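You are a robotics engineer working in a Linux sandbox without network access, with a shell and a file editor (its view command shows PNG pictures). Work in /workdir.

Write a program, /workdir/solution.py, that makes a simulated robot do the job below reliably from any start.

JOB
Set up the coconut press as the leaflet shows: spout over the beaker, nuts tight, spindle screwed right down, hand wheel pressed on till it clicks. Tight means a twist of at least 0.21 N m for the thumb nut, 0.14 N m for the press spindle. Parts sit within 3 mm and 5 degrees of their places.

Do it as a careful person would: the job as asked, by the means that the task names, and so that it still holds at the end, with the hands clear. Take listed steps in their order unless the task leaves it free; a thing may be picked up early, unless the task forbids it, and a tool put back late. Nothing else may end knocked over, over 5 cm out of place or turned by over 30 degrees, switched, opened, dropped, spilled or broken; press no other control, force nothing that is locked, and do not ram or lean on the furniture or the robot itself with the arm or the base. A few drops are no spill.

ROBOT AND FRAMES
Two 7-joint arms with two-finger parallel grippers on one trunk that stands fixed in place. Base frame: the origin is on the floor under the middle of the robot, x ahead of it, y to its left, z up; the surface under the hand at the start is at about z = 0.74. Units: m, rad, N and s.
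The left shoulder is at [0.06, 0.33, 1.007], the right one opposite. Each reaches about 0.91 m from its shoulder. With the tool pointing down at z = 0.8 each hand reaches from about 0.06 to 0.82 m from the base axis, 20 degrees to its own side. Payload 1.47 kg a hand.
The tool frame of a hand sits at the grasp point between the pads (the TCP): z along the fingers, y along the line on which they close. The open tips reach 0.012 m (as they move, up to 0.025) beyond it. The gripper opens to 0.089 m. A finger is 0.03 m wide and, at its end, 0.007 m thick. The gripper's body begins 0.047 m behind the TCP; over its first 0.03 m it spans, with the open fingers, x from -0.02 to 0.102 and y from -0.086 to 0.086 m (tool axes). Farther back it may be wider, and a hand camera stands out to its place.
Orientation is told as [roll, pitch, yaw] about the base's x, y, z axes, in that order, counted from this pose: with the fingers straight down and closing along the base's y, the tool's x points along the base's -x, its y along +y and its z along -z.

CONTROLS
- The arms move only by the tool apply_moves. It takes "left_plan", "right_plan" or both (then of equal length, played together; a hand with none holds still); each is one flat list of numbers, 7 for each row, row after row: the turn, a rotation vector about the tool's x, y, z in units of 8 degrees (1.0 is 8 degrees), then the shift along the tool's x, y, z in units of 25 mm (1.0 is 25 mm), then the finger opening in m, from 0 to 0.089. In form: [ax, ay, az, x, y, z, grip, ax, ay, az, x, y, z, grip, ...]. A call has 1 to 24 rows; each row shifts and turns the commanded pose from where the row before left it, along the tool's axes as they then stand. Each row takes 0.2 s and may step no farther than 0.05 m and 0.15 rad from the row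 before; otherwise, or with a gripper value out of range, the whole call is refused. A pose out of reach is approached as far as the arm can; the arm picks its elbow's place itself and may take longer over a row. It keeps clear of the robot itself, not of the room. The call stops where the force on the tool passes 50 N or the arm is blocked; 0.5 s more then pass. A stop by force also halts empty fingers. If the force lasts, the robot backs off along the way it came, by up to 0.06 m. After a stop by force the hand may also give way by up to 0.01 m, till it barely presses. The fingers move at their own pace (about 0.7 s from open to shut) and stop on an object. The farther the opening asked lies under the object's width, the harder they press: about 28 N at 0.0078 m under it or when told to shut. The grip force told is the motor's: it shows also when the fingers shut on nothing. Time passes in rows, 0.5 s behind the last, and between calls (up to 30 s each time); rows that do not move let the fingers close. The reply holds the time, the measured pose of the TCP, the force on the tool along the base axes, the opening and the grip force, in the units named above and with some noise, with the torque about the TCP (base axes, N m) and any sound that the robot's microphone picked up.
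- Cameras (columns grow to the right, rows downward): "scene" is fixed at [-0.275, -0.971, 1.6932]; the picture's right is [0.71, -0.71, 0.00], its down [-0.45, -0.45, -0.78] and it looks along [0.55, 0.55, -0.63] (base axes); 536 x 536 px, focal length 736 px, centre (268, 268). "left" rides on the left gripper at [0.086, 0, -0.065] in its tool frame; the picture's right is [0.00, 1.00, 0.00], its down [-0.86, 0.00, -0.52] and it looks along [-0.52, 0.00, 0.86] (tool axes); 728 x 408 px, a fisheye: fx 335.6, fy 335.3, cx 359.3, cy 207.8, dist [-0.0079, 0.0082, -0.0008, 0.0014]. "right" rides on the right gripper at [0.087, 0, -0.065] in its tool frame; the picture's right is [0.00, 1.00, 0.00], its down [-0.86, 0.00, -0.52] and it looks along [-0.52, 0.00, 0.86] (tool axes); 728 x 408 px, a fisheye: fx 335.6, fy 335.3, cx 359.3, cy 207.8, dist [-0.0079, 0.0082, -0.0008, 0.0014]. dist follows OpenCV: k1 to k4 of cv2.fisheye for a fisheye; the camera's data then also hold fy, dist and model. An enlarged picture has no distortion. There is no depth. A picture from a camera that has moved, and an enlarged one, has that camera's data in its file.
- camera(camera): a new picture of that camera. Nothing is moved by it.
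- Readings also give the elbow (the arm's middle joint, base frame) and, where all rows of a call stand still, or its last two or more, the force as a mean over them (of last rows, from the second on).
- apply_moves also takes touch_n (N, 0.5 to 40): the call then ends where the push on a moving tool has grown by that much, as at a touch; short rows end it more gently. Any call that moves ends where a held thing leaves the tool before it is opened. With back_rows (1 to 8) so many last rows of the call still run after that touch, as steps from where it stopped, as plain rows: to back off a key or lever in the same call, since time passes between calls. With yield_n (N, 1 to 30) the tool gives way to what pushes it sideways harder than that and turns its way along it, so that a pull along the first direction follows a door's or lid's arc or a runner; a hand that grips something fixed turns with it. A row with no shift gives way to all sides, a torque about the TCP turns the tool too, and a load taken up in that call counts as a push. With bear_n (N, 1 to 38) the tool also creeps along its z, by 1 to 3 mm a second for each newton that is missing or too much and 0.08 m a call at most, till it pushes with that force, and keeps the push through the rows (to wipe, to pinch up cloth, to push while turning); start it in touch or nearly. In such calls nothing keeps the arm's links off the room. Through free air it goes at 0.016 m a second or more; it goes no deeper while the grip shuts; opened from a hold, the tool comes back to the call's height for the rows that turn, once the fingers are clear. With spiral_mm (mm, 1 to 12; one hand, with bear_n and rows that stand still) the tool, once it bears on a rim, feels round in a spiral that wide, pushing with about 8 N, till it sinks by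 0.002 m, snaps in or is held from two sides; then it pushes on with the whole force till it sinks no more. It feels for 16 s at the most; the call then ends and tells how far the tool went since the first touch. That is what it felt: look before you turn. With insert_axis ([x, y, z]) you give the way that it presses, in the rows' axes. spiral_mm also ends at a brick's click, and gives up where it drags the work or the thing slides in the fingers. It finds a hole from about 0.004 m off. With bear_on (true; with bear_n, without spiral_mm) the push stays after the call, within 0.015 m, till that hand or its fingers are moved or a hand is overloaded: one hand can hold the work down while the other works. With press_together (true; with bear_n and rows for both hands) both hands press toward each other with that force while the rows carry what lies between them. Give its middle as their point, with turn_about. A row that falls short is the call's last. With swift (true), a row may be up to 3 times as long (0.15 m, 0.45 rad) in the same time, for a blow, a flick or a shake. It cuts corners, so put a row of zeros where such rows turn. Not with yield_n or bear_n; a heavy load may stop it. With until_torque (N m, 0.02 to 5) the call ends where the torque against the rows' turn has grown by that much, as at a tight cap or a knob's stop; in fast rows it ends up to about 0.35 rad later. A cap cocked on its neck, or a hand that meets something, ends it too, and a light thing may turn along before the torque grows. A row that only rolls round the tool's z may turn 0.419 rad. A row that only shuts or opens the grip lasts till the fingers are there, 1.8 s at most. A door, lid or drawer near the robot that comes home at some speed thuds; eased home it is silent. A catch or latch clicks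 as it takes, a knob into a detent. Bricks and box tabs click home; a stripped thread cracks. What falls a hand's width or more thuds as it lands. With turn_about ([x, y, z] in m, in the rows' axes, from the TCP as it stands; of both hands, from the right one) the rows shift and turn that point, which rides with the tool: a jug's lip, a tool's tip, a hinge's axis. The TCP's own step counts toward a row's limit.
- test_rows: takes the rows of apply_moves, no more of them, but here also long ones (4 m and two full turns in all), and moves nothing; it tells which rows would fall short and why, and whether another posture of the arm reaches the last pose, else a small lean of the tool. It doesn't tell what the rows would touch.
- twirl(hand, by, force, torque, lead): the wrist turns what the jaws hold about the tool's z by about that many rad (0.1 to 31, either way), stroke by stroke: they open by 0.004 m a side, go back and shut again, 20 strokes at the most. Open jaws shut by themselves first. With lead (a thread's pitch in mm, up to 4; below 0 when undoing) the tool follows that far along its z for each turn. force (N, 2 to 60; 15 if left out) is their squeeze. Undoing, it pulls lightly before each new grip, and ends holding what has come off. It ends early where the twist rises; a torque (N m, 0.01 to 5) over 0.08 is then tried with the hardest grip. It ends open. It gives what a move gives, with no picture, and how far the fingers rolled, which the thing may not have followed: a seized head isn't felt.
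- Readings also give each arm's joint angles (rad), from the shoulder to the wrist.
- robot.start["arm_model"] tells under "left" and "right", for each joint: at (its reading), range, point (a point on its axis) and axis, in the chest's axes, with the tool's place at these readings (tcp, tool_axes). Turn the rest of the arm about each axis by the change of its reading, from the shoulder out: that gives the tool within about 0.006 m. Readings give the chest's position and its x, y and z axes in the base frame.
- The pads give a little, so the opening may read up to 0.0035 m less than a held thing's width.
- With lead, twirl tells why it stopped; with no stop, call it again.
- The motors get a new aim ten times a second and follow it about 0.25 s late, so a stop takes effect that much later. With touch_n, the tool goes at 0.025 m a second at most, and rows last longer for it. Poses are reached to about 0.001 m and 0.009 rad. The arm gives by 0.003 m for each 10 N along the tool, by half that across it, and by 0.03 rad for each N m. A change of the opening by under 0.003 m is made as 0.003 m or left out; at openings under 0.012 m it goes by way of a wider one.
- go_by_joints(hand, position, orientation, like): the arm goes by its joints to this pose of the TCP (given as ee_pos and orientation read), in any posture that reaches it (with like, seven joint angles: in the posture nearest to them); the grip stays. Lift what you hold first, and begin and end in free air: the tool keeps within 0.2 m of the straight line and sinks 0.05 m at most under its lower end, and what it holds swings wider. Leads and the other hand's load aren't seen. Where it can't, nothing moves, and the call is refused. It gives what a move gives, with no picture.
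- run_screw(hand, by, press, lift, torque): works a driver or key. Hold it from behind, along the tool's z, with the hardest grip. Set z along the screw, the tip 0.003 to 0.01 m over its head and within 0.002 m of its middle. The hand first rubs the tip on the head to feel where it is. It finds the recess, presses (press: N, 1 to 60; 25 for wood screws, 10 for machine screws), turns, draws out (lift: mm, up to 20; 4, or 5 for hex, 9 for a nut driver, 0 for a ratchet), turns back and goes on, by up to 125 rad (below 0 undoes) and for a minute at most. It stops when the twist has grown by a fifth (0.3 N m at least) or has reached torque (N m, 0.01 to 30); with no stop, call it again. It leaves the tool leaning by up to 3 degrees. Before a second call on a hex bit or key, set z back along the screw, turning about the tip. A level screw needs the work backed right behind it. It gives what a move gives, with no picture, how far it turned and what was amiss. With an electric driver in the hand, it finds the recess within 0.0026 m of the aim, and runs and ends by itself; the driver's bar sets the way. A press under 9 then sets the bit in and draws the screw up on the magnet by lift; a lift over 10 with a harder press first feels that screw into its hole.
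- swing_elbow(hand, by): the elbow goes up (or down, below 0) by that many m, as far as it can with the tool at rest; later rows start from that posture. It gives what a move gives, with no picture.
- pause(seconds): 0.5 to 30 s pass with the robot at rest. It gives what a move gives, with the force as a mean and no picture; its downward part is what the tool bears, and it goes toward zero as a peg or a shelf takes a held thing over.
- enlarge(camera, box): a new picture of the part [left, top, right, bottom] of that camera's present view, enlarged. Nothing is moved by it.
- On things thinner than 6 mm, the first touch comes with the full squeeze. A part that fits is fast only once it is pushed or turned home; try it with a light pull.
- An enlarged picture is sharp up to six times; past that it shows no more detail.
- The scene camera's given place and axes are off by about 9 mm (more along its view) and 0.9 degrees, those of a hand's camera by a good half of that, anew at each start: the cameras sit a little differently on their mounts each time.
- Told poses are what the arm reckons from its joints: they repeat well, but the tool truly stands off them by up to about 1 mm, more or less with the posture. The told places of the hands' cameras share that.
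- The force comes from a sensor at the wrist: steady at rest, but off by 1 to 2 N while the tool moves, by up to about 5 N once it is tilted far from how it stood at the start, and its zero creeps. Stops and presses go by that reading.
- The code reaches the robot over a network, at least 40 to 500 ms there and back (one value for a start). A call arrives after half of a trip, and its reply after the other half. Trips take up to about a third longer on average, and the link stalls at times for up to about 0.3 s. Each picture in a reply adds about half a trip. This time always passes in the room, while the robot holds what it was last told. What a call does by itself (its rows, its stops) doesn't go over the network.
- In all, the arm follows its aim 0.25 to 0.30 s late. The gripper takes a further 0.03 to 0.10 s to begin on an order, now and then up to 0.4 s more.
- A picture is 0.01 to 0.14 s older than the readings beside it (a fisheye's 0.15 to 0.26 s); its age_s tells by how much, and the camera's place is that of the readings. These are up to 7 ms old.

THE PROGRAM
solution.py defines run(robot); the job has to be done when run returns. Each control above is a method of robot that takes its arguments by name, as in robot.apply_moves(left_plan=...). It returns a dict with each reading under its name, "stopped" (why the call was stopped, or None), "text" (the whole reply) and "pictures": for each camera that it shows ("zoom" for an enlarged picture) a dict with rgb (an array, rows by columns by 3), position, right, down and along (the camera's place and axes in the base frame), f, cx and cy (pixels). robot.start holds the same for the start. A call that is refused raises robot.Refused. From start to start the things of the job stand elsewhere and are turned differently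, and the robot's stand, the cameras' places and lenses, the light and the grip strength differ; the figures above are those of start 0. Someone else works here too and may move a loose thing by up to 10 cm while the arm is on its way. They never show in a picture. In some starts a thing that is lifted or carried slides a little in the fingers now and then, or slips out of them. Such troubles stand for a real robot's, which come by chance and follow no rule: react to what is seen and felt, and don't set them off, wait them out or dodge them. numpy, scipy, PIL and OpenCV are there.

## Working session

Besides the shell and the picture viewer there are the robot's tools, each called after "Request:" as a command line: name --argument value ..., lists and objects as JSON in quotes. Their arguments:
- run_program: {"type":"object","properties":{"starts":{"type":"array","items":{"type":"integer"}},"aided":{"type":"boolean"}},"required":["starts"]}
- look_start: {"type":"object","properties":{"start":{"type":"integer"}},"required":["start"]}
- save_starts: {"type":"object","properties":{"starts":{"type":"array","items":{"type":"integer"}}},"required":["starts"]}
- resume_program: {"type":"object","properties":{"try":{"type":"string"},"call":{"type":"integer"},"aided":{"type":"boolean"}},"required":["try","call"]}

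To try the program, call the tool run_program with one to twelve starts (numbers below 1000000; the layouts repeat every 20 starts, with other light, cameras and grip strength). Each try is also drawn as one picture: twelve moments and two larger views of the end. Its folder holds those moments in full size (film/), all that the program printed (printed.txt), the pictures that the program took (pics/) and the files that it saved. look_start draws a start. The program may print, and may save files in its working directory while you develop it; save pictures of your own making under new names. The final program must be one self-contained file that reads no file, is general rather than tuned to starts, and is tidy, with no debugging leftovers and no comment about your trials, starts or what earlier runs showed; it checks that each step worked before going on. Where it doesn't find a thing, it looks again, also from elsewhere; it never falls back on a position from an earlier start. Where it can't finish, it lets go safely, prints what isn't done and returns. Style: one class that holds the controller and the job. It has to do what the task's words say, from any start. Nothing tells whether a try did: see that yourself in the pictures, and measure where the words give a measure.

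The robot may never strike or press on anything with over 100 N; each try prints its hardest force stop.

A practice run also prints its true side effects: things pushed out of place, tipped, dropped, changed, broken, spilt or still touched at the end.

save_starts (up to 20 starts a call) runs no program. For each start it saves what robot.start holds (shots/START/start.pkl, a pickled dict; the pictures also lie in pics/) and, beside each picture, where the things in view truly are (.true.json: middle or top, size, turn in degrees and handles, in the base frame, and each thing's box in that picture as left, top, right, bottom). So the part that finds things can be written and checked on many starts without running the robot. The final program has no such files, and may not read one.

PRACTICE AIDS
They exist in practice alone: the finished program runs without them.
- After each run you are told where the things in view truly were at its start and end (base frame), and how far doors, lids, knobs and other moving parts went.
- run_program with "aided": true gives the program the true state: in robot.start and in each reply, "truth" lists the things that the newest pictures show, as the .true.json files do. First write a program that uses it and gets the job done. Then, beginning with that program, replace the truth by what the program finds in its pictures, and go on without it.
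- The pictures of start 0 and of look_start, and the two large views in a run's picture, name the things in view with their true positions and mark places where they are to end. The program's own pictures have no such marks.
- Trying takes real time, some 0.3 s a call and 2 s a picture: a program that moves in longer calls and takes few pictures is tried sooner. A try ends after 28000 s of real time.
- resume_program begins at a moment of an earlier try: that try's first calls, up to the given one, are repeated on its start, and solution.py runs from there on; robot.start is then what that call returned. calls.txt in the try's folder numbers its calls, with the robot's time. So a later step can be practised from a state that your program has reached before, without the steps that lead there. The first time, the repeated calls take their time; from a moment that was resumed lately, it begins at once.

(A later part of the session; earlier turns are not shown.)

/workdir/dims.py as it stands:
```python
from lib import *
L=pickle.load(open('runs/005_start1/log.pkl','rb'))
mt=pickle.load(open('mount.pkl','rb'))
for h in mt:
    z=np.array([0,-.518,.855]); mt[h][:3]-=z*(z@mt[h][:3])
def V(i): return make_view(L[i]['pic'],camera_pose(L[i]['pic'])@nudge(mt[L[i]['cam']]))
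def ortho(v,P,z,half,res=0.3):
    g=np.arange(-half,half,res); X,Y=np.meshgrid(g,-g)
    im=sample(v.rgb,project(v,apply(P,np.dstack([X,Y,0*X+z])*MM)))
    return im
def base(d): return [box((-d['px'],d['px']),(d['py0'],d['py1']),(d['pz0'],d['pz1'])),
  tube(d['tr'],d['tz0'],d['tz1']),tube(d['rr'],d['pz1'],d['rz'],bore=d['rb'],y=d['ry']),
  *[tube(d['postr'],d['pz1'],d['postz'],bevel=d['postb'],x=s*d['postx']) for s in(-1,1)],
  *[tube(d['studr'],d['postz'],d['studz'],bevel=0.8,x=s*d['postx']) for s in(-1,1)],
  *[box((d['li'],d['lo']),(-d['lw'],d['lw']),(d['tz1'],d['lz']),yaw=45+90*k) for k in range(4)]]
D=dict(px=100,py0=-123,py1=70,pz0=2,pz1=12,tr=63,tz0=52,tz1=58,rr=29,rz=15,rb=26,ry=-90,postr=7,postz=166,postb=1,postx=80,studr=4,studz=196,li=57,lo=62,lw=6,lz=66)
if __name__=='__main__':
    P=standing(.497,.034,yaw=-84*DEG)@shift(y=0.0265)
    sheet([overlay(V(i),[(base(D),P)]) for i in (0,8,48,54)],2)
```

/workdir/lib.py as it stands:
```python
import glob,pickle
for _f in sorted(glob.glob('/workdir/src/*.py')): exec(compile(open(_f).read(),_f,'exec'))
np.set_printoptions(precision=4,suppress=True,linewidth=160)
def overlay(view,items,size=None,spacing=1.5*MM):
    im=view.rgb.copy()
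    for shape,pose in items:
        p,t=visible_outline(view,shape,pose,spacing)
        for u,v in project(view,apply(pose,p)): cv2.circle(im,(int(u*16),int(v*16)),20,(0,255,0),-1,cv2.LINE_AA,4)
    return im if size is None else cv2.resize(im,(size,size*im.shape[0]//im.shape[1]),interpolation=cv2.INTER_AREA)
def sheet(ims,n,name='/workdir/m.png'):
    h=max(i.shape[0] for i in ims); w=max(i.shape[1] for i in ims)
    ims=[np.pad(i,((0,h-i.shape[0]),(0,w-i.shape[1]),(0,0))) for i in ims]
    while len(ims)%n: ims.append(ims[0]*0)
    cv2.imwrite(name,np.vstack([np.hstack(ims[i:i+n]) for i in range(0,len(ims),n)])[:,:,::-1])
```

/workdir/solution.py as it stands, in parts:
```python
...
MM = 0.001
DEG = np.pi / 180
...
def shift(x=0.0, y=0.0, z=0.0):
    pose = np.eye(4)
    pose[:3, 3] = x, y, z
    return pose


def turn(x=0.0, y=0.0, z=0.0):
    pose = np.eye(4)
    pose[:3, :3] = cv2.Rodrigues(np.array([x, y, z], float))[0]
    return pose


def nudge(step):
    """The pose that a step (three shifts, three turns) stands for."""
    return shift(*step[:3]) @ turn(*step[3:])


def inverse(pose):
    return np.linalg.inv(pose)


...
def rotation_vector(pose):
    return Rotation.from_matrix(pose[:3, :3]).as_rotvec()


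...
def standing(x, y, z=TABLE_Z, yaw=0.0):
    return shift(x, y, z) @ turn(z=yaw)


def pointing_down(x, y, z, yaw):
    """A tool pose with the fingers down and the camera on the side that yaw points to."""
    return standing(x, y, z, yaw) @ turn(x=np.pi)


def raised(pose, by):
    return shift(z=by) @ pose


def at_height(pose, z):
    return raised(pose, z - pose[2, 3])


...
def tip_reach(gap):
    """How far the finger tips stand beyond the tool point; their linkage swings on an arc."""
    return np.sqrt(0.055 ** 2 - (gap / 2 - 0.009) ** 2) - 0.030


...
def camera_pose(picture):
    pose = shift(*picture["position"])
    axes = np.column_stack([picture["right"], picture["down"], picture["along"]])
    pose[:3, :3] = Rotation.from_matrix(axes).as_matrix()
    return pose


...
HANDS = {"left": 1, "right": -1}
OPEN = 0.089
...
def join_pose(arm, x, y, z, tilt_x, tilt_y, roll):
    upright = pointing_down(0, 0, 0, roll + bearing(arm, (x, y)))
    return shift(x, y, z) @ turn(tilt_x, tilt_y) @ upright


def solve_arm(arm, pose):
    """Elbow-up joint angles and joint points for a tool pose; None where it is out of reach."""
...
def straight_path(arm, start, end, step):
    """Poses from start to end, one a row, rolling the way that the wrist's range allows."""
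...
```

View /workdir/start0/pics/000_scene.png

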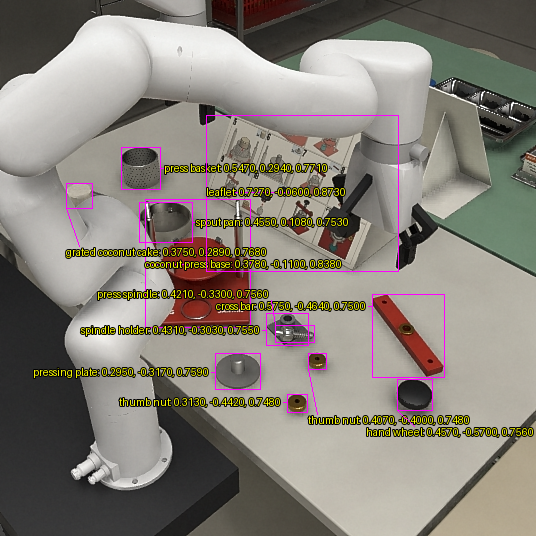

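```bash
cd /workdir && cat dev_collect.py t2.py mont.py && ls runs runs/006_start0 && python3 -c "
import pickle
d=pickle.load(open('runs/006_start0/log.pkl','rb'))
print(d.keys()); print(d['truth']); print(d['start'].keys())
print([ (l['tag'],l['cam']) for l in d['log']])
print({k:v for k,v in d['log'][0]['pic'].items() if k!='rgb'})
"
```

```text
import pickle,time
def run(robot):
    j=CoconutPress(robot); log=[]; t0=time.time()
    f=open('log.txt','w')
    for h in HANDS: j.get_ready(h); print(j.state[h+'_joint angles'],j.state['stopped'],file=f)
    truth={}
    def pic(h,tag,box=None):
        j.state=robot.pause(seconds=0.5)
        r=robot.camera(camera=h) if box is None else robot.enlarge(camera=h,box=box)
        log.append(dict(tag=tag,cam=h,pic=r['pictures'][h if box is None else 'zoom'],tool=j.tool(h)))
        for t in r['truth']: truth[(t['name'],tuple(t['centre']))]=t
    for t in robot.start['truth']: truth[(t['name'],tuple(t['centre']))]=t
    base=[np.array(t['centre']) for t in robot.start['truth'] if 'base' in t['name']][0]
    for h,s in HANDS.items():
        arm=j.arms[h]
        for y in (0.54,0.33,0.12):
            P=pointing_down(0.5,s*y,1.06,s*np.pi/2)
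            j.move(h,P); e0=(j.tool(h)-P)[:3,3]*1000
            pic(h,'survey'); e1=(j.tool(h)-P)[:3,3]*1000
            print(np.round(e0,2),np.round(e1,2),j.state[h+'_joint angles'],np.round(solve_arm(arm,P)[0],2),file=f)
        for roll in (150,80,-80,-150):
            yaw=bearing(arm,base)+roll*DEG*s
            P=within_reach(arm,pointing_down(base[0],base[1],1.03,yaw)@shift(x=0.05),0.02)
            j.move(h,P); e0=(j.tool(h)-P)[:3,3]*1000
            j.move(h,P); e1=(j.tool(h)-P)[:3,3]*1000
            pic(h,'calib',[160,0,568,408]); e2=(j.tool(h)-P)[:3,3]*1000
            print(np.round(e0,2),np.round(e1,2),np.round(e2,2),j.state['stopped'],j.state[h+'_joint angles'],file=f)
        j.move(h,j.rest_pose(h))
    pickle.dump(dict(log=log,truth=list(truth.values()),start=robot.start),open('log.pkl','wb'))
    print(time.time()-t0)
from dims import *
from dimfit import *
M2=pickle.load(open('mount2.pkl','rb'))
def V(i): return make_view(L[i]['pic'],camera_pose(L[i]['pic'])@M2[L[i]['cam']])
parts={
'holder':(18,(.425,-.21,-90),dict(w=28,h=5,r=13.5,b=8,H=30),lambda d:[box((-d['w'],d['w']),(-d['w'],d['w']),(0,d['h'])),tube(d['r'],d['h'],d['H'],bore=d['b'])]),
'wheel':(22,(.394,-.33,0),dict(r=27.6,z0=16,H=32,bv=2,hr=12),lambda d:[tube(d['r'],d['z0'],d['H'],bevel=d['bv']),tube(d['hr'],0,d['z0'])]),
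'nut':(26,(.307,-.437,0),dict(r=14.7,z0=0,H=16,bv=1,b=4),lambda d:[tube(d['r'],d['z0'],d['H'],bevel=d['bv'],bore=d['b'])]),
'bar':(30,(.548,-.291,60),dict(l=100,w=16,h=16,r=13,b=7.5,H=21,hx=82,hr=5),lambda d:[box((-d['l'],d['l']),(-d['w'],d['w']),(0,d['h'])),tube(d['r'],d['h'],d['H'],bore=d['b']),*[tube(d['hr'],0,d['h'],x=s*d['hx']) for s in(-1,1)]]),
'plate':(34,(.302,-.145,0),dict(r=39,h=6,br=11,H=38,bv=1.7),lambda d:[tube(d['r'],0,d['h']),tube(d['br'],d['h']-3,d['H'],bevel=d['bv'])]),
'beaker':(58,(.295,.129,0),dict(r=24.5,b=21,H=41,bv=.6),lambda d:[tube(d['r'],0,d['H'],bore=d['b'],bevel=d['bv'])]),
'pan':(62,(.477+.015*np.sin(70*DEG),.237+.015*np.cos(70*DEG),-70),dict(r=56,b=53,H=26,f=3,sl=86,so=11,si=9,sh=14,li=44,lo=51,lw=4,lh=12),lambda d:[tube(d['r'],0,d['H'],bore=d['b']),tube(d['b'],0,d['f']),*[box((s*d['si'],s*d['so']),(-d['sl'],-54),(0,d['sh'])) for s in(-1,1)],box((-d['si'],d['si']),(-d['sl'],-54),(0,d['f'])),*[box((d['li'],d['lo']),(-d['lw'],d['lw']),(d['f'],d['lh']),yaw=45+90*k) for k in range(4)]]),
'basket':(66,(.525,.417,0),dict(r=43,b=40,H=62,bv=.6),lambda d:[tube(d['r'],0,d['H'],bore=d['b'],bevel=d['bv'])]),
'cake':(70,(.326,.392,0),dict(r=27,z0=4,H=52,bv=3),lambda d:[tube(d['r'],d['z0'],d['H'],bevel=d['bv'])]),
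}
if __name__=='__main__':
  ims=[]
  for n,(i0,(x,y,a),D,f) in parts.items():
    views=[V(i) for i in range(i0,i0+4)]
    D.update(X=0,Y=0,A=0)
    for i in range(4):
        for k in range(3): D[f'{k}@{i}']=0
    def fn(d,i): return f(d),shift(*[d[f'{k}@{i}']*MM for k in range(3)])@standing(x+d['X']*MM,y+d['Y']*MM,yaw=a*DEG+d['A']*0.01)
    print(n)
    D=dimfit(views,fn,D,['X','Y','A'],np.array([2,1.5])*MM,spacing=MM,verbose=False)
    D=dimfit(views,fn,D,list(D),np.array([2,1.5,1,1,.7,.7,.5,.5,.4])*MM,spacing=MM)
    ims+=[overlay(views[i],[fn(D,i)],400,spacing=2.5*MM) for i in (1,2)]
  sheet(ims,5)
import sys
from PIL import Image
# usage: mont.py out cols files...
out=sys.argv[1]; n=int(sys.argv[2]); fs=sys.argv[3:]
ims=[Image.open(f).convert('RGB') for f in fs]
w=max(i.width for i in ims); h=max(i.height for i in ims)
W=Image.new('RGB',(w*n,h*((len(ims)+n-1)//n)))
for i,m in enumerate(ims): W.paste(m,(w*(i%n),h*(i//n)))
W.save(out)
runs:
002_start1
003_start1
004_start1
005_start1
006_start0
006_start12
006_start16
006_start17
006_start2
006_start3
006_start5
006_start9
007_start1
008_start1

runs/006_start0:
calls.txt
film
film.png
log.pkl
log.txt
pics
printed.txt
solution.py
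dict_keys(['log', 'truth', 'start'])
[{'name': 'coconut press base', 'centre': [0.378, -0.11, 0.838], 'size': [0.2, 0.193, 0.196], 'yaw': -42.0, 'tilt': 0, 'foot_top_z': [0.74, 0.936]}, {'name': 'milk beaker', 'centre': [0.292, 0.132, 0.76], 'size': [0.05, 0.05, 0.041], 'yaw': -101.0, 'tilt': 0, 'foot_top_z': [0.74, 0.781]}, {'name': 'spout pan', 'centre': [0.455, 0.108, 0.753], 'size': [0.112, 0.142, 0.026], 'yaw': -96.0, 'tilt': 0, 'foot_top_z': [0.74, 0.766]}, {'name': 'press basket', 'centre': [0.547, 0.294, 0.771], 'size': [0.086, 0.086, 0.062], 'yaw': 39.0, 'tilt': 0, 'foot_top_z': [0.74, 0.802]}, {'name': 'grated coconut cake', 'centre': [0.375, 0.289, 0.768], 'size': [0.055, 0.054, 0.048], 'yaw': -73.0, 'tilt': 0, 'foot_top_z': [0.744, 0.792]}, {'name': 'pressing plate', 'centre': [0.295, -0.317, 0.759], 'size': [0.078, 0.078, 0.038], 'yaw': 149.0, 'tilt': 0, 'foot_top_z': [0.74, 0.778]}, {'name': 'cross bar', 'centre': [0.575, -0.464, 0.75], 'size': [0.2, 0.032, 0.021], 'yaw': 68.0, 'tilt': 0, 'foot_top_z': [0.74, 0.761]}, {'name': 'thumb nut', 'centre': [0.313, -0.442, 0.748], 'size': [0.03, 0.03, 0.016], 'yaw': 169.0, 'tilt': 0, 'foot_top_z': [0.74, 0.756]}, {'name': 'thumb nut', 'centre': [0.407, -0.4, 0.748], 'size': [0.03, 0.03, 0.016], 'yaw': 8.0, 'tilt': 0, 'foot_top_z': [0.74, 0.756]}, {'name': 'press spindle', 'centre': [0.421, -0.33, 0.756], 'size': [0.027, 0.027, 0.073], 'yaw': -33.0, 'tilt': 74, 'foot_top_z': [0.733, 0.78]}, {'name': 'hand wheel', 'centre': [0.457, -0.57, 0.756], 'size': [0.056, 0.056, 0.032], 'yaw': 25.0, 'tilt': 0, 'foot_top_z': [0.74, 0.772]}, {'name': 'leaflet', 'centre': [0.727, -0.06, 0.873], 'size': [0.42, 0.193, 0.265], 'yaw': -86.0, 'tilt': 0, 'foot_top_z': [0.74, 1.005]}, {'name': 'spindle holder', 'centre': [0.431, -0.303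, 0.755], 'size': [0.056, 0.056, 0.03], 'yaw': -100.0, 'tilt': 0, 'foot_top_z': [0.74, 0.77]}, {'name': 'coconut dish', 'centre': [0.375, 0.289, 0.745], 'size': [0.12, 0.12, 0.01], 'yaw': -73.0, 'tilt': 0, 'foot_top_z': [0.74, 0.75]}]
dict_keys(['stopped', 'text', 'time_s', 'left_ee_pos', 'left_orientation', 'left_force', 'left_moment', 'left_finger_gap', 'left_finger_force', 'left_joint angles', 'left_elbow', 'right_ee_pos', 'right_orientation', 'right_force', 'right_moment', 'right_finger_gap', 'right_finger_force', 'right_joint angles', 'right_elbow', 'chest position', 'chest axes', 'truth', 'pictures', 'arm_model'])
[('survey', 'left'), ('survey', 'left'), ('survey', 'left'), ('calib', 'left'), ('calib', 'left'), ('calib', 'left'), ('calib', 'left'), ('survey', 'right'), ('survey', 'right'), ('survey', 'right'), ('calib', 'right'), ('calib', 'right'), ('calib', 'right'), ('calib', 'right')]
{'position': array([0.4987, 0.6273, 1.1241]), 'right': array([1.0e+00, 1.3e-03, 6.0e-04]), 'down': array([ 8.000e-04, -8.533e-01,  5.214e-01]), 'along': array([ 0.0011, -0.5214, -0.8533]), 'f': 335.6, 'cx': 359.3, 'cy': 207.8, 'fy': 335.3, 'dist': array([-0.0079,  0.0082, -0.0008,  0.0014]), 'model': 'fisheye', 'age_s': 0.192}
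```

```bash
cd /workdir && python3 -c "
from lib import *
d=pickle.load(open('runs/006_start0/log.pkl','rb'))
sheet([l['pic']['rgb'] for l in d['log'] if l['tag']=='survey'],2)
"
```

```text
(no output)
```

View /workdir/m.png

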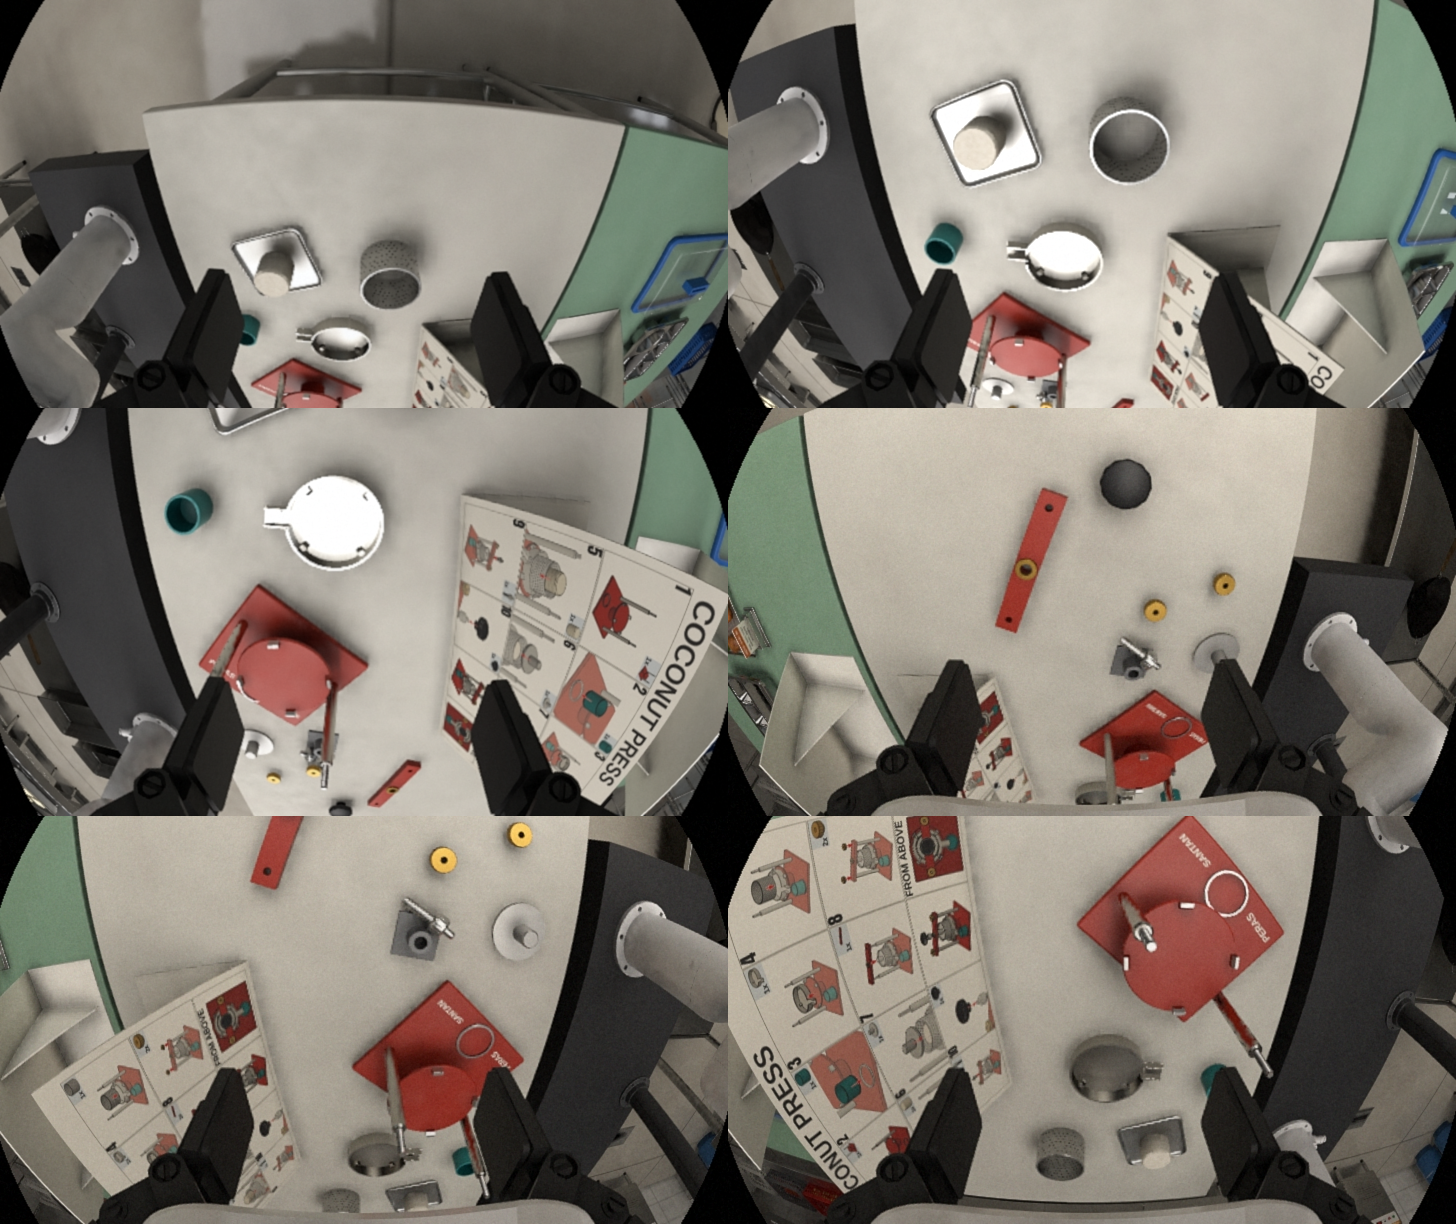

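```bash
cd /workdir && cat > tr.py <<'EOF'
import pickle,json,glob,numpy as np
def truth(k):
    T={}
    for f in glob.glob(f'/workdir/shots/{k}/**/*.true.json',recursive=True):
        d=json.load(open(f))
        for t in (d if isinstance(d,list) else d.get('things',d)):
            T[(t['name'],tuple(t['centre']))]=t
    return list(T.values())
if __name__=='__main__':
    for k in range(20):
        s=''
        for t in sorted(truth(k),key=lambda t:t['name']):
            n=t['name'].split()[-1]
            if n in('base','spindle','holder','leaflet','bar'): s+=f" {n}({t['centre'][0]:.3f},{t['centre'][1]:.3f},{t['yaw']:.0f})"
        print(k,s)
EOF
python3 tr.py; cat dev_t.py | head -50; cat runs/008_start1/log.txt | head -60
```

```text
0  base(0.378,-0.110,-42) bar(0.575,-0.464,68) leaflet(0.727,-0.060,-86) spindle(0.421,-0.330,-33) holder(0.431,-0.303,-100)
1  base(0.497,0.034,-84) bar(0.548,-0.291,60) leaflet(0.736,-0.035,-91) spindle(0.330,-0.021,-116) holder(0.425,-0.210,-90)
2  base(0.401,0.006,104) bar(0.567,-0.134,93) leaflet(0.728,0.021,-83) spindle(0.482,-0.205,-76) holder(0.425,-0.210,-90)
3  base(0.598,-0.030,-180) bar(0.750,-0.375,-147) spindle(0.572,-0.182,16) holder(0.525,-0.260,-90)
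4  base(0.509,-0.066,79) bar(0.745,-0.332,19) leaflet(0.787,0.028,-87) spindle(0.569,-0.345,-15) holder(0.475,-0.260,-90)
5  base(0.550,0.128,56) bar(0.729,-0.223,-169) leaflet(0.840,0.219,-90) spindle(0.595,-0.095,100) holder(0.525,-0.110,-90)
6  base(0.542,-0.057,-98) bar(0.664,-0.331,-86) leaflet(0.841,0.081,-90) spindle(0.497,-0.179,176) holder(0.525,-0.260,-90)
7  base(0.493,0.111,3) bar(0.540,-0.251,98) leaflet(0.740,0.179,-89) spindle(0.319,-0.096,-31) holder(0.425,-0.160,-90)
8  base(0.481,-0.046,-88) bar(0.564,-0.285,-97) leaflet(0.790,-0.024,-85) spindle(0.419,-0.320,-113) holder(0.475,-0.260,-90)
9  base(0.406,0.087,87) bar(0.582,-0.282,-81) spindle(0.386,-0.095,107) holder(0.525,-0.110,-90)
10  base(0.545,0.026,-13) bar(0.634,-0.359,-5) leaflet(0.800,0.135,-88) spindle(0.381,-0.145,125) holder(0.525,-0.160,-90)
11  base(0.546,-0.001,-95) bar(0.577,-0.146,177) spindle(0.432,-0.301,109) holder(0.525,-0.210,-90)
12  base(0.457,0.026,-10) bar(0.608,-0.293,-63) spindle(0.493,-0.171,-70) holder(0.507,-0.146,-84)
13  base(0.438,-0.040,-90) bar(0.558,-0.376,-147) spindle(0.403,-0.181,66) holder(0.439,-0.252,-93)
14  base(0.478,0.042,44) bar(0.637,-0.306,134) spindle(0.493,-0.287,1) holder(0.475,-0.160,-90)
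15  base(0.507,0.014,-102) bar(0.754,-0.342,21) leaflet(0.781,0.008,-91) spindle(0.527,-0.106,-106) holder(0.556,-0.187,-74)
16  base(0.599,0.025,-27) bar(0.776,-0.303,-132) spindle(0.619,-0.140,153) holder(0.575,-0.210,-90)
17  base(0.491,-0.024,-3) bar(0.571,-0.257,163) leaflet(0.751,0.032,-86) spindle(0.393,-0.264,66) holder(0.418,-0.303,-101)
18  base(0.552,0.055,-62) bar(0.649,-0.208,110) leaflet(0.849,0.040,-82) spindle(0.543,-0.105,-95) holder(0.492,-0.157,-58)
19  base(0.573,0.007,167) bar(0.680,-0.270,106) leaflet(0.812,0.073,-90) spindle(0.525,-0.161,-20) holder(0.525,-0.210,-90)
import pickle,time
np.set_printoptions(precision=2,suppress=True,linewidth=200)
def run(robot):
    j=CoconutPress(robot); f=open('log.txt','w')
    h='right'; arm=j.arms[h]
    j.state=robot.go_by_joints(hand=h,position=[0.45,-0.33,1.0],orientation=[0,0,np.pi],like=[0,0,0,1.5,0,1.5,0])
    j.state=robot.pause(seconds=1)
    A=P0=pointing_down(.45,-.33,1.0,0)
    def do(rows,**k):
        nonlocal A
        plan=[]
        for r in rows:
            r=np.array(r)*MM; A=A@nudge(r); plan+=[*r[3:]/8/DEG,*r[:3]/.025,OPEN]
        robot.apply_moves(right_plan=[float(x) for x in plan],**k); j.state=robot.pause(seconds=1)
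        T=j.tool(h)
        print(rows[0],len(rows),k or '','aim',(inverse(P0)@A)[:3,3]*1000,'is',(inverse(P0)@T)[:3,3]*1000,'rot',rotation_vector(inverse(P0)@A)*1000,rotation_vector(inverse(P0)@T)*1000,file=f,flush=True)
    do([[0]*6])
    for x in (5.3,5.3,5.3,-10.45,1.3,0.3,0.3): do([[x,0,0,0,0,0]])
    do([[0,2.35,1.1,0,0,0]]*4)
    do([[0,0.1,1.1,0,0,0]]*4)
    do([[0,0.1,1.1,0,0,0]]*4,touch_n=5)
    for x in (50,50,-84,13,3,3): do([[0,0,0,0,0,x]])
    do([[0,0,0,22,0,0]]);do([[0,0,0,-22,13,0]]);do([[0,0,0,0,-13,-35]])
    do([[3.3,0,0,0,0,0],[-3,0,0,0,0,0]])
    do([[0.3,0,0,0,0,0]],yield_n=5)
    do([[0.3,0,2,0,0,0]],yield_n=5)
    do([[0,0,0,0,0,100]],turn_about=[0.004,0,0])
[0, 0, 0, 0, 0, 0] 1  aim [0. 0. 0.] is [-0.2 -0.3 -0.1] rot [0. 0. 0.] [-2.   -0.    0.59]
[5.3, 0, 0, 0, 0, 0] 1  aim [5.3 0.  0. ] is [ 5.4  0.  -0.3] rot [0. 0. 0.] [-2.   -0.    0.59]
[5.3, 0, 0, 0, 0, 0] 1  aim [10.6  0.   0. ] is [10.4 -0.1  0. ] rot [0. 0. 0.] [-2.   -2.    0.59]
[5.3, 0, 0, 0, 0, 0] 1  aim [15.9  0.   0. ] is [15.7 -0.2 -0.3] rot [0. 0. 0.] [-2.   -2.    0.59]
[-10.45, 0, 0, 0, 0, 0] 1  aim [5.45 0.   0.  ] is [5.6 0.1 0.7] rot [0. 0. 0.] [-2.   -2.    0.59]
[1.3, 0, 0, 0, 0, 0] 1  aim [6.75 0.   0.  ] is [ 6.5 -0.5 -0.4] rot [0. 0. 0.] [-2.   -2.    0.59]
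[0.3, 0, 0, 0, 0, 0] 1  aim [7.05 0.   0.  ] is [ 6.5 -0.5 -0.4] rot [0. 0. 0.] [-2.   -0.    0.59]
[0.3, 0, 0, 0, 0, 0] 1  aim [7.35 0.   0.  ] is [ 7.9  0.1 -0.3] rot [0. 0. 0.] [-2.   -2.    0.59]
[0, 2.35, 1.1, 0, 0, 0] 4  aim [7.35 9.4  4.4 ] is [7.5 9.6 4.6] rot [0. 0. 0.] [-2.   -2.    0.59]
[0, 0.1, 1.1, 0, 0, 0] 4  aim [7.35 9.8  8.8 ] is [ 7.  10.1  8.8] rot [0. 0. 0.] [-2.   -2.    0.59]
[0, 0.1, 1.1, 0, 0, 0] 4 {'touch_n': 5} aim [ 7.35 10.2  13.2 ] is [ 7.2  9.9 13.2] rot [0. 0. 0.] [-2.   -2.    0.59]
[0, 0, 0, 0, 0, 50] 1  aim [ 7.35 10.2  13.2 ] is [ 7.2  9.9 13.2] rot [ 0.  0. 50.] [-1.95 -2.05 46.59]
[0, 0, 0, 0, 0, 50] 1  aim [ 7.35 10.2  13.2 ] is [ 7.2  9.9 13.2] rot [ -0.   0. 100.] [-1.9  -2.1  97.59]
[0, 0, 0, 0, 0, -84] 1  aim [ 7.35 10.2  13.2 ] is [ 7.2  9.9 13.2] rot [ 0. -0. 16.] [-1.98 -2.02 15.59]
[0, 0, 0, 0, 0, 13] 1  aim [ 7.35 10.2  13.2 ] is [ 7.2  9.9 13.2] rot [-0.  0. 29.] [-1.99 -1.03 27.59]
[0, 0, 0, 0, 0, 3] 1  aim [ 7.35 10.2  13.2 ] is [ 7.2  9.9 13.3] rot [-0.  0. 32.] [-1.99 -1.03 27.59]
[0, 0, 0, 0, 0, 3] 1  aim [ 7.35 10.2  13.2 ] is [ 7.2  9.9 13.3] rot [-0. -0. 35.] [-1.98 -1.04 36.59]
[0, 0, 0, 22, 0, 0] 1  aim [ 7.35 10.2  13.2 ] is [ 7.2 10.1 13.3] rot [22.    0.38 35.  ] [17.03 -1.69 36.61]
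[0, 0, 0, -22, 13, 0] 1  aim [ 7.35 10.2  13.2 ] is [ 7.2 10.1 13.4] rot [-0.23 13.   35.14] [ 1.8  11.04 36.58]
[0, 0, 0, 0, -13, -35] 1  aim [ 7.35 10.2  13.2 ] is [ 7.3 10.1 13.4] rot [-0.23 -0.01  0.14] [-3.    3.   -1.59]
[3.3, 0, 0, 0, 0, 0] 2  aim [ 7.65 10.2  13.2 ] is [ 7.8  9.9 13.4] rot [-0.23 -0.01  0.14] [-3.    3.   -1.59]
[0.3, 0, 0, 0, 0, 0] 1 {'yield_n': 5} aim [ 7.95 10.2  13.2 ] is [ 7.8  9.9 13.4] rot [-0.23 -0.01  0.14] [-3.    3.   -1.59]
[0.3, 0, 2, 0, 0, 0] 1 {'yield_n': 5} aim [ 8.25 10.2  15.2 ] is [ 8.4 10.9 15.4] rot [-0.23 -0.01  0.14] [-3.    3.   -1.59]
[0, 0, 0, 0, 0, 100] 1 {'turn_about': [0.004, 0, 0]} aim [ 8.25 10.2  15.2 ] is [ 7.9  9.7 15.7] rot [ -0.23   0.   100.14] [-4.09  1.8  97.6 ]
```

```bash
cd /workdir && cat runs/006_start0/log.txt | cut -c1-150; cat runs/007_start1/log.txt | cut -c1-220 | head -70; python3 -c "
from tr import *
for t in truth(1): print(t['name'],t['centre'],t['yaw'],t['tilt'])"
```

```text
[-0.524, -0.419, -0.033, 2.152, -0.014, 1.41, 0.016] None
[-0.557, -0.424, -0.007, 2.159, -0.003, 1.403, -0.002] None
[ 0.   0.  -0.1] [-0.2 -0.1 -0.4] [-0.553, 0.028, 0.108, 1.742, 0.0, 1.374, 1.126] [-0.45  0.03  0.    1.74 -0.    1.37  1.13]
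[-0.4 -0.3 -0.8] [-0.4 -0.4 -0.8] [-0.339, -0.145, 0.318, 1.927, 0.04, 1.351, 1.539] [-0.   -0.13  0.    1.92 -0.    1.36  1.57]
[-0.7 -0.1  0.2] [-0.9  0.1  0.1] [-0.112, 0.033, 0.569, 1.738, -0.019, 1.379, 2.025] [ 0.45  0.03  0.    1.74 -0.    1.37  2.02]
[ 0.1  -0.24 -0.1 ] [0.   0.06 0.2 ] [0.   0.06 0.1 ] None [0.159, 0.094, 0.771, 1.778, -0.07, 1.292, 2.618]
[ 0.41 -0.61  0.4 ] [-0.09  0.99  0.5 ] [-0.09  0.79  0.4 ] None [0.094, 0.391, 0.949, 1.525, -0.318, 1.388, 1.513]
[ 0.42 -0.22  0.2 ] [-0.38  0.68  0.5 ] [-0.38  0.58  0.4 ] None [0.051, 0.723, 1.457, 1.487, -0.714, 1.557, -0.86]
[-0.97 -0.35  0.5 ] [ 0.83 -0.45 -0.9 ] [ 0.73 -0.45 -0.8 ] None [-0.199, 0.892, 1.778, 1.696, -0.867, 1.658, -1.958]
[ 0.4 -0.4 -0.5] [ 0.1 -0.8 -0.5] [-0.585, 0.033, 0.14, 1.735, -0.003, 1.379, 1.126] [-0.45  0.03  0.    1.74  0.    1.37  1.13]
[ 0.7  0.4 -0.2] [ 0.9 -0.1 -0.1] [-0.37, -0.141, 0.344, 1.918, 0.045, 1.354, 1.538] [-0.   -0.13  0.    1.92  0.    1.35  1.57]
[-1.3  0.3  0. ] [-0.7 -0.2  0.3] [-0.141, 0.024, 0.595, 1.751, -0.014, 1.365, 2.023] [0.45 0.03 0.   1.74 0.   1.37 2.02]
[-0.7   0.09  0.6 ] [ 0.9   0.09 -0.4 ] [ 0.7   0.19 -0.1 ] None [-0.164, -0.552, 0.557, 2.283, 0.281, 1.349, 2.274]
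[0.06 0.17 0.2 ] [-0.14  0.57 -0.1 ] [-0.14  0.57 -0.1 ] None [0.014, -0.298, 0.412, 2.14, 0.126, 1.278, 1.162]
[ 0.06 -0.64  0.  ] [ 0.06 -0.24  0.2 ] [ 0.06 -0.34  0.2 ] None [0.473, -0.279, 0.227, 2.14, 0.061, 1.274, -1.33]
[-0.66  0.36  0.  ] [1.04 0.86 0.1 ] [1.04 0.86 0.2 ] None [0.653, -0.452, 0.024, 2.292, 0.007, 1.304, -2.548]
big [ 0.4 -1.3 -0.5] [-2.72  0.79  2.59] [0.1, -0.1, 0.0]  [-0.021, 0.08, 0.52, 1.864]
zero [-0.1  0.  -0.6] [-2.72  0.79  2.59] [0.0, -0.2, 0.0]  [-0.019, 0.08, 0.522, 1.864]
zero [ 0.  -0.1 -0.6] [-2.72  0.79  2.59] [0.1, -0.3, 0.0]  [-0.019, 0.08, 0.522, 1.864]
zero [ 0.  -0.1 -0.6] [-2.72  0.79  2.59] [0.1, -0.1, 0.0]  [-0.019, 0.08, 0.522, 1.864]
corr [ 0.  -0.1 -0.6] [-2.72  0.79  2.59] [0.1, -0.2, -0.1]  [-0.019, 0.08, 0.522, 1.864]
corr [-0.3 -0.3  0.1] [ 1.58 -7.11 -5.41] [0.0, -0.3, 0.1]  [-0.021, 0.072, 0.52, 1.873]
corr [0.6 0.6 0.7] [5.18 5.12 2.59] [0.1, -0.3, 0.0]  [-0.021, 0.084, 0.52, 1.857]
corr [-0.6  0.3 -0.6] [-2.23 -0.08  2.59] [0.1, -0.1, 0.1]  [-0.019, 0.08, 0.52, 1.864]
corr [ 0.2 -0.6  0.7] [-2.23 -0.07 -6.41] [0.2, 0.0, 0.1]  [-0.019, 0.08, 0.518, 1.861]
0.2 [ 0.  -0.3  0.4] [-2.23 -0.07 -6.41] [0.0, -0.2, 0.1]  [-0.019, 0.08, 0.52, 1.862]
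0.2 [0.8 0.3 0.5] [-2.23 -0.07 -6.41] [-0.1, -0.1, 0.1]  [-0.019, 0.084, 0.52, 1.857]
0.2 [0.8 0.3 0.6] [-2.23 -0.07 -6.41] [0.0, -0.3, 0.1]  [-0.019, 0.084, 0.52, 1.857]
0.2 [0.8 0.3 0.6] [-2.23 -0.07 -6.41] [0.4, 0.0, 0.2]  [-0.019, 0.084, 0.52, 1.857]
corr+still [-0.1 -0.5 -0.6] [-2.72  0.79  2.59] [0.1, -0.2, 0.0]  [-0.019, 0.08, 0.52, 1.864]
corr+still [0.1 0.8 0.4] [ 1.61 -7.1   2.59] [0.0, -0.2, 0.1]  [-0.019, 0.075, 0.52, 1.868]
corr+still [ 0.  -0.7 -0.3] [5.18 5.12 2.59] [0.1, -0.2, 0.0]  [-0.023, 0.08, 0.518, 1.862]
down3 [-0.2  0.1  0.5] [-2.71  0.81 -6.41] [0.1, -0.2, 0.2]  [-0.017, 0.082, 0.518, 1.866]
down3 [-0.1  0.3 -0.7] [-3.68  2.55  2.6 ] [0.0, 0.0, 0.0]  [-0.017, 0.086, 0.518, 1.874]
down3 [0.1 0.  0.1] [ 0.65 -5.35  2.59] [0.1, 0.0, 0.2]  [-0.017, 0.08, 0.518, 1.89]
down3 [ 0.2  0.1 -0.3] [ 4.25  6.85 -6.42] [0.1, 0.1, 0.1]  [-0.019, 0.091, 0.517, 1.887]
down3 [-0.6 -0.6  0.5] [ 0.73 -7.58  2.58] [0.1, -0.1, 0.2]  [-0.017, 0.08, 0.517, 1.906]
down3t [0.3 0.5 0. ] [-3.59  0.31  2.6 ] [0.2, -0.2, 0.3]  [-0.014, 0.094, 0.518, 1.899]
down3t [ 0.4  0.4 -0.6] [ 3.44  4.14 -5.41] [0.3, 0.0, 0.2]  [-0.016, 0.098, 0.517, 1.906]
down3t [-0.5 -0.5  0.5] [-3.99 -1.05  2.59] [0.1, -0.1, 0.3]  [-0.016, 0.094, 0.517, 1.916]
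down3t [ 0.8  0.2 -0.1] [-3.99 -1.05  2.59] [0.0, -0.1, 0.2]  [-0.014, 0.101, 0.517, 1.918]
down3t [-0.5  0.2  0.1] [ 5.27  2.86 -6.41] [0.1, -0.3, 0.0]  [-0.016, 0.099, 0.515, 1.927]
up3rel [-0.5  0.2 -0.7] [ 5.27  2.86 -6.41] [-0.1, -0.1, 0.2]  [-0.016, 0.098, 0.515, 1.923]
up3rel [-0.7  0.1 -0.5] [ 5.27  2.86 -6.41] [-0.2, 0.1, 0.1]  [-0.016, 0.094, 0.515, 1.918]
up3rel [-0.7  0.2 -0.5] [ 5.27  2.86 -6.41] [-0.1, -0.1, 0.2]  [-0.016, 0.093, 0.515, 1.911]
up3rel [-0.7  0.  -0.3] [ 5.27  2.86 -6.41] [-0.2, 0.0, 0.0]  [-0.016, 0.089, 0.515, 1.906]
elbow [-0.7  0.  -0.4] [ 5.27  2.86 -6.41] [0.0, 0.0, 0.0]  [-0.016, 0.089, 0.515, 1.906]
touch [ 1.4  -0.1  -0.06] [-3.44 -4.14 -4.41] [0.0, 0.0, 0.0] stopped in row 6 (right hand): the force on the tool changed by as much as was asked; the commanded pose now lies on the row's line, as far along as the tool 
pause [ 1.4  -0.1  -0.06] [-3.44 -4.14 -4.41] [0.1, -0.1, 0.5]  [-0.41, 0.265, 0.079, 2.386]
touch [ 0.3  -0.9  -0.06] [4.47 0.17 4.6 ] [0.0, -0.1, 0.3] stopped in row 8 (right hand): the force on the tool changed by as much as was asked; the commanded pose now lies on the row's line, as far along as the tool go
pause [ 0.3  -0.8  -0.06] [4.47 0.17 4.6 ] [-0.3, -0.1, 0.0]  [-0.419, 0.265, 0.084, 2.384]
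touch [-0.4   0.3  -0.06] [ 3.99  1.03 -4.41] [0.1, 0.1, 0.3] stopped in row 14 (right hand): the force on the tool changed by as much as was asked; the commanded pose now lies on the row's line, as far along as the tool
pause [-0.5   0.4  -0.06] [ 3.99  1.03 -4.41] [-0.1, 0.0, 0.1]  [-0.415, 0.264, 0.082, 2.388]
bear [-0.1   0.   -0.06] [-4.38 -2.41  4.59] [-4.0, 1.5, 9.6]  [-0.41, 0.264, 0.077, 2.388]
{'stopped': None, 'time_s': 76.1, 'right_ee_pos': [0.4699, -0.47, 0.7642], 'right_orientation': [0.005, 0.0, -2.637], 'right_force': [-4.0, 1.5, 9.6], 'right_mean force': [-3.4, 1.2, 8.43], 'right_moment': [0.02, 0.12, 0
beside [0.94 1.12 0.84] [2.56 4.29 0.49] [0.0, 0.2, 0.0]  [-0.161, 0.403, 0.681, 2.276]
push [-0.36 10.42  0.34] [-16.22   1.38  -8.54] [-1.7, -23.5, 8.2]  [-0.108, 0.414, 0.656, 2.251]
coconut press base [0.497, 0.034, 0.838] -84.0 0
milk beaker [0.295, 0.129, 0.76] 32.0 0
spout pan [0.477, 0.237, 0.753] -70.0 0
press basket [0.525, 0.417, 0.771] -145.0 0
grated coconut cake [0.326, 0.392, 0.768] -93.0 0
pressing plate [0.302, -0.145, 0.759] 150.0 0
cross bar [0.548, -0.291, 0.75] 60.0 0
thumb nut [0.332, -0.252, 0.748] -173.0 0
thumb nut [0.307, -0.437, 0.748] 38.0 0
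press spindle [0.33, -0.021, 0.752] -116.0 81
hand wheel [0.394, -0.33, 0.756] -144.0 0
spindle holder [0.425, -0.21, 0.755] -90.0 0
leaflet [0.736, -0.035, 0.873] -91.0 0
```

```bash
cd /workdir && cat > src/e_motion.py <<'EOF'


class Trouble(Exception):
    """A step could not be done."""


class CoconutPress:
    """The controller and the job."""

    def __init__(self, robot):
        self.robot = robot
        self.state = robot.start
        self.arms = {hand: self.describe_arm(hand) for hand in HANDS}
        self.poses = {}
        self.fitted = []

    def describe_arm(self, hand):
        model = self.state["arm_model"][hand]
        chest = np.array(self.state["chest position"])
        tool = shift(*model["tcp"])
        tool[:3, :3] = np.transpose(model["tool_axes"])
        picture = self.state["pictures"][hand]
        return SimpleNamespace(
            side=HANDS[hand], chest=chest, shoulder=chest + model["point"][0], tool=tool,
            points=np.array(model["point"]), axes=np.array(model["axis"]),
            joints=np.array(model["at"]), limits=np.array(model["range"]),
            lens=picture, mount=inverse(self.tool(hand)) @ camera_pose(picture),
            correction=np.eye(4), aim=self.tool(hand), doubt=POSE_SCATTER,
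            grip=OPEN, load=None, hold=None)

    # ------------------------------------------------------------------------- moving

    def tool(self, hand):
        pose = shift(*self.state[f"{hand}_ee_pos"])
        pose[:3, :3] = Rotation.from_euler("xyz", self.state[f"{hand}_orientation"]).as_matrix()
        return pose @ turn(y=np.pi)

    def gap(self, hand):
        return self.state[f"{hand}_finger_gap"]

    def track_aim(self, hand, aim=None):
        """Keeps a Kalman estimate of the commanded pose, from which the next rows count."""
        arm, tool = self.arms[hand], self.tool(hand)
        if aim is None or np.linalg.norm((tool - aim)[:3, 3]) > 5 * MM:
            arm.aim, arm.doubt = tool, 4 * POSE_SCATTER
            return
        carry = np.eye(6)
        carry[:3, 3:] = np.cross((aim - arm.aim)[:3, 3], np.eye(3))
        doubt = carry @ arm.doubt @ carry.T + 0.02 * POSE_SCATTER
        gain = doubt @ inverse(doubt + POSE_SCATTER)
        step = gain @ np.r_[(tool - aim)[:3, 3], rotation_vector(tool @ inverse(aim))]
        arm.aim = shift(*aim[:3, 3]) @ nudge(step) @ shift(*-aim[:3, 3]) @ aim
        arm.doubt = doubt - gain @ doubt

    def follow(self, hand, path, **options):
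        """Moves through the poses of a path; tells whether it got to the end unstopped."""
        arm = self.arms[hand]
        for first in range(0, len(path), 24):
            poses, plan = path[first:first + 24], []
            for before, after in zip([arm.aim, *poses], poses):
                step = inverse(before) @ after
                plan += [*rotation_vector(step) / (8 * DEG), *step[:3, 3] / 0.025, arm.grip]
            options[f"{hand}_plan"] = np.round(plan, 6).tolist()
            self.state = self.robot.apply_moves(**options)
            free = not (self.state["stopped"] or {"bear_n", "yield_n"} & set(options))
            self.track_aim(hand, poses[-1] if free else None)
            if self.state["stopped"]:
                return False
        return True

    def move(self, hand, *waypoints, step=0.04, **options):
        arm, path = self.arms[hand], []
        for start, end in zip([arm.aim, *waypoints], waypoints):
            path += straight_path(arm, start, end, step)
        return self.follow(hand, path + path[-1:], **options)

    def set_grip(self, hand, opening):
        self.arms[hand].grip = opening
        self.follow(hand, [self.arms[hand].aim])

    def rest_pose(self, hand):
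        arm = self.arms[hand]
        return join_pose(arm, 0.36, 0.52 * arm.side, 1.07, 0, 0, 0)

    def get_ready(self, hand):
        """Brings an arm to its own side, with the elbow up and the wrist in mid range."""
        rest = self.rest_pose(hand)
        self.follow(hand, [at_height(self.tool(hand), z)
                           for z in np.linspace(self.tool(hand)[2, 3], rest[2, 3], 6)])
        angles = Rotation.from_matrix((rest @ turn(y=np.pi))[:3, :3]).as_euler("xyz")
        self.state = self.robot.go_by_joints(
            hand=hand, position=rest[:3, 3].tolist(), orientation=angles.tolist(),
            like=solve_arm(self.arms[hand], rest)[0].tolist())
        self.track_aim(hand)
EOF
cat > dev_log.py <<'EOF'

import pickle,time
np.set_printoptions(precision=2,suppress=True,linewidth=200)
LOG=open('log.txt','w')
def say(*a): print(*a,file=LOG,flush=True)
class Spy:
    def __init__(s,robot): s.r=robot; s.start=robot.start; s.Refused=robot.Refused; s.n=0; s.pics=[]
    def __getattr__(s,name):
        def call(**k):
            r=getattr(s.r,name)(**k); s.n+=1
            h=k.get('hand') or ('left' if 'left_plan' in k else 'right' if 'right_plan' in k else None)
            o={a:(round(b,3) if isinstance(b,float) else b) for a,b in k.items() if a not in('left_plan','right_plan','hand','like','position','orientation')}
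            if h:
                say(f"#{s.n} t{r['time_s']:.0f} {name[:5]} {h[0]} {o or ''} p",np.array(r[h+'_ee_pos'])*1000-[0,0,740],'o',r[h+'_orientation'],'F',r[h+'_force'],'M',r[h+'_moment'],'g',round(r[h+'_finger_gap']*1000,1),r[h+'_finger_force'],{a:b for a,b in r.items() if not a.startswith(('left','right','chest','text','pictures','truth','time_s')) and b is not None} or '')
            elif name!='pause': say(f"#{s.n} {name} {o}"); s.pics.append((s.n,r))
            return r
        return call
EOF
cat > dev_x1.py <<'EOF'
def run(robot):
    robot=Spy(robot); j=CoconutPress(robot)
    for h in HANDS: j.get_ready(h)
    B=standing(.497,.034,yaw=-84*DEG)@shift(y=.0313); by=-84*DEG
    def pic(h,name):
        j.state=robot.pause(seconds=.5); r=robot.enlarge(camera=h,box=[160,0,568,408])
        for t in r['truth']:
            if name in t['name']: say('   truth',t)
    def transfer(h,name,A,Bp,tips,width,opening,grip,ox=0,oy=0,yaw=0,touch=4,release=None):
        say('=====',name)
        G=pointing_down(ox,oy,tips+tip_reach(width),yaw)
        P=A@G; Q=Bp@G
        j.arms[h].grip=opening
        j.move(h,at_height(j.arms[h].aim,1.03),at_height(P,1.03),raised(P,.06))
        j.move(h,P,step=.01,touch_n=6)
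        j.set_grip(h,grip)
        hold=inverse(j.tool(h))@A; say('hold',hold[:3,3]*1000)
        hold[1,3]=inverse(G)[1,3]; hold[:3,:3]=inverse(G)[:3,:3]
        Q=Bp@inverse(hold)
        j.move(h,raised(P,.06),step=.02); pic(h,name)
        j.move(h,at_height(P,1.03),at_height(Q,1.03))
        j.move(h,raised(Q,.07 if name in('cake','bar') else .025)); pic(h,name); say('goal',Q[:3,3]*1000-[0,0,740])
        j.move(h,raised(Q,-.002),step=.004,touch_n=touch); pic(h,name)
        j.set_grip(h,release or opening)
        j.move(h,raised(Q,.05),step=.01); pic(h,name)
        j.move(h,at_height(Q,1.03))
    transfer('left','beaker',standing(.295,.129,yaw=0),B@standing(0,-.094,.014,90*DEG),.016,.05,.075,.046)
    transfer('left','pan',standing(.477,.237,yaw=-70*DEG)@shift(y=.015),B@shift(z=.066),.008,.003,.025,0,oy=.0543)
    transfer('left','basket',standing(.525,.417,yaw=-70*DEG),B@shift(z=.070),.037,.003,.025,0,oy=.0413)
    transfer('left','cake',standing(.326,.392,.744,yaw=-45*DEG),B@standing(0,0,.070,45*DEG),.036,.055,.075,.0542,touch=2,release=.059)
    j.move('left',j.rest_pose('left'))
    transfer('right','plate',standing(.302,-.145,yaw=-45*DEG),B@standing(0,0,.118,45*DEG),.018,.024,.05,.016,release=.035)
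    transfer('right','bar',standing(.548,-.291,yaw=60*DEG),B@standing(0,0,.162,np.pi),.003,.032,.055,.02)
EOF
cat src/*.py dev_log.py dev_x1.py > solution.py
```

```text
(no output)
```

Request:
run_program --starts '[1]' --aided true

```text
start 1: the program crashed; ended at 0 s after 0 calls; force stops 0; side effects: none; picture: runs/009_start1/film.png
truly, at the start (base frame, m): coconut press base middle [0.497, 0.034, 0.838], turned -84.0 degrees; milk beaker middle [0.295, 0.129, 0.76], turned 32.0 degrees; spout pan middle [0.477, 0.237, 0.753], turned -70.0 degrees; press basket middle [0.525, 0.417, 0.771], turned -145.0 degrees; grated coconut cake middle [0.326, 0.392, 0.768], turned -93.0 degrees; pressing plate middle [0.302, -0.145, 0.759], turned 150.0 degrees; cross bar middle [0.548, -0.291, 0.75], turned 60.0 degrees; thumb nut middle [0.332, -0.252, 0.748], turned -173.0 degrees; thumb nut middle [0.307, -0.437, 0.748], turned 38.0 degrees; press spindle middle [0.33, -0.021, 0.752], turned -116.0 degrees; hand wheel middle [0.394, -0.33, 0.756], turned -144.0 degrees; spindle holder middle [0.425, -0.21, 0.755], turned -90.0 degrees; leaflet middle [0.736, -0.035, 0.873], turned -91.0 degrees
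truly, at the end (base frame, m): coconut press base middle [0.497, 0.034, 0.838], turned -84.0 degrees; milk beaker middle [0.295, 0.129, 0.76], turned 32.0 degrees; spout pan middle [0.477, 0.237, 0.753], turned -70.0 degrees; press basket middle [0.525, 0.417, 0.771], turned -145.0 degrees; grated coconut cake middle [0.326, 0.392, 0.768], turned -93.0 degrees; pressing plate middle [0.302, -0.145, 0.759], turned 150.0 degrees; cross bar middle [0.548, -0.291, 0.75], turned 60.0 degrees; thumb nut middle [0.332, -0.252, 0.748], turned -173.0 degrees; thumb nut middle [0.307, -0.437, 0.748], turned 38.0 degrees; press spindle middle [0.33, -0.021, 0.752], turned -116.0 degrees; hand wheel middle [0.394, -0.33, 0.756], turned -144.0 degrees; spindle holder middle [0.425, -0.21, 0.755], turned -90.0 degrees; leaflet middle [0.736, -0.035, 0.873], turned -91.0 degrees
Traceback (most recent call last):
  File "solution.py", line 597, in run
    robot=Spy(robot); j=CoconutPress(robot)
                        ~~~~~~~~~~~~^^^^^^^
  File "solution.py", line 497, in __init__
    self.arms = {hand: self.describe_arm(hand) for hand in HANDS}
                       ~~~~~~~~~~~~~~~~~^^^^^^
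  File "solution.py", line 512, in describe_arm
    correction=np.eye(4), aim=self.tool(hand), doubt=POSE_SCATTER,
                                                     ^^^^^^^^^^^^
NameError: name 'POSE_SCATTER' is not defined
```

```bash
cd /workdir && sed -i 's/^ELBOW_UP = .*/&\nPOSE_SCATTER = np.diag([0.35 * MM] * 3 + [0.003] * 3) ** 2/' src/d_arm.py && python3 -c "
import numpy as np
d=np.array([1.,2,3]); th=np.array([.3,-.1,.7]); print(np.cross(th,d), np.cross(d,np.eye(3))@th)" && cat src/*.py dev_log.py dev_x1.py > solution.py && python3 -m pyflakes solution.py 2>&1 | head
```

```text
[-1.7 -0.2  0.7] [-1.7 -0.2  0.7]
python3.13: No module named pyflakes
```

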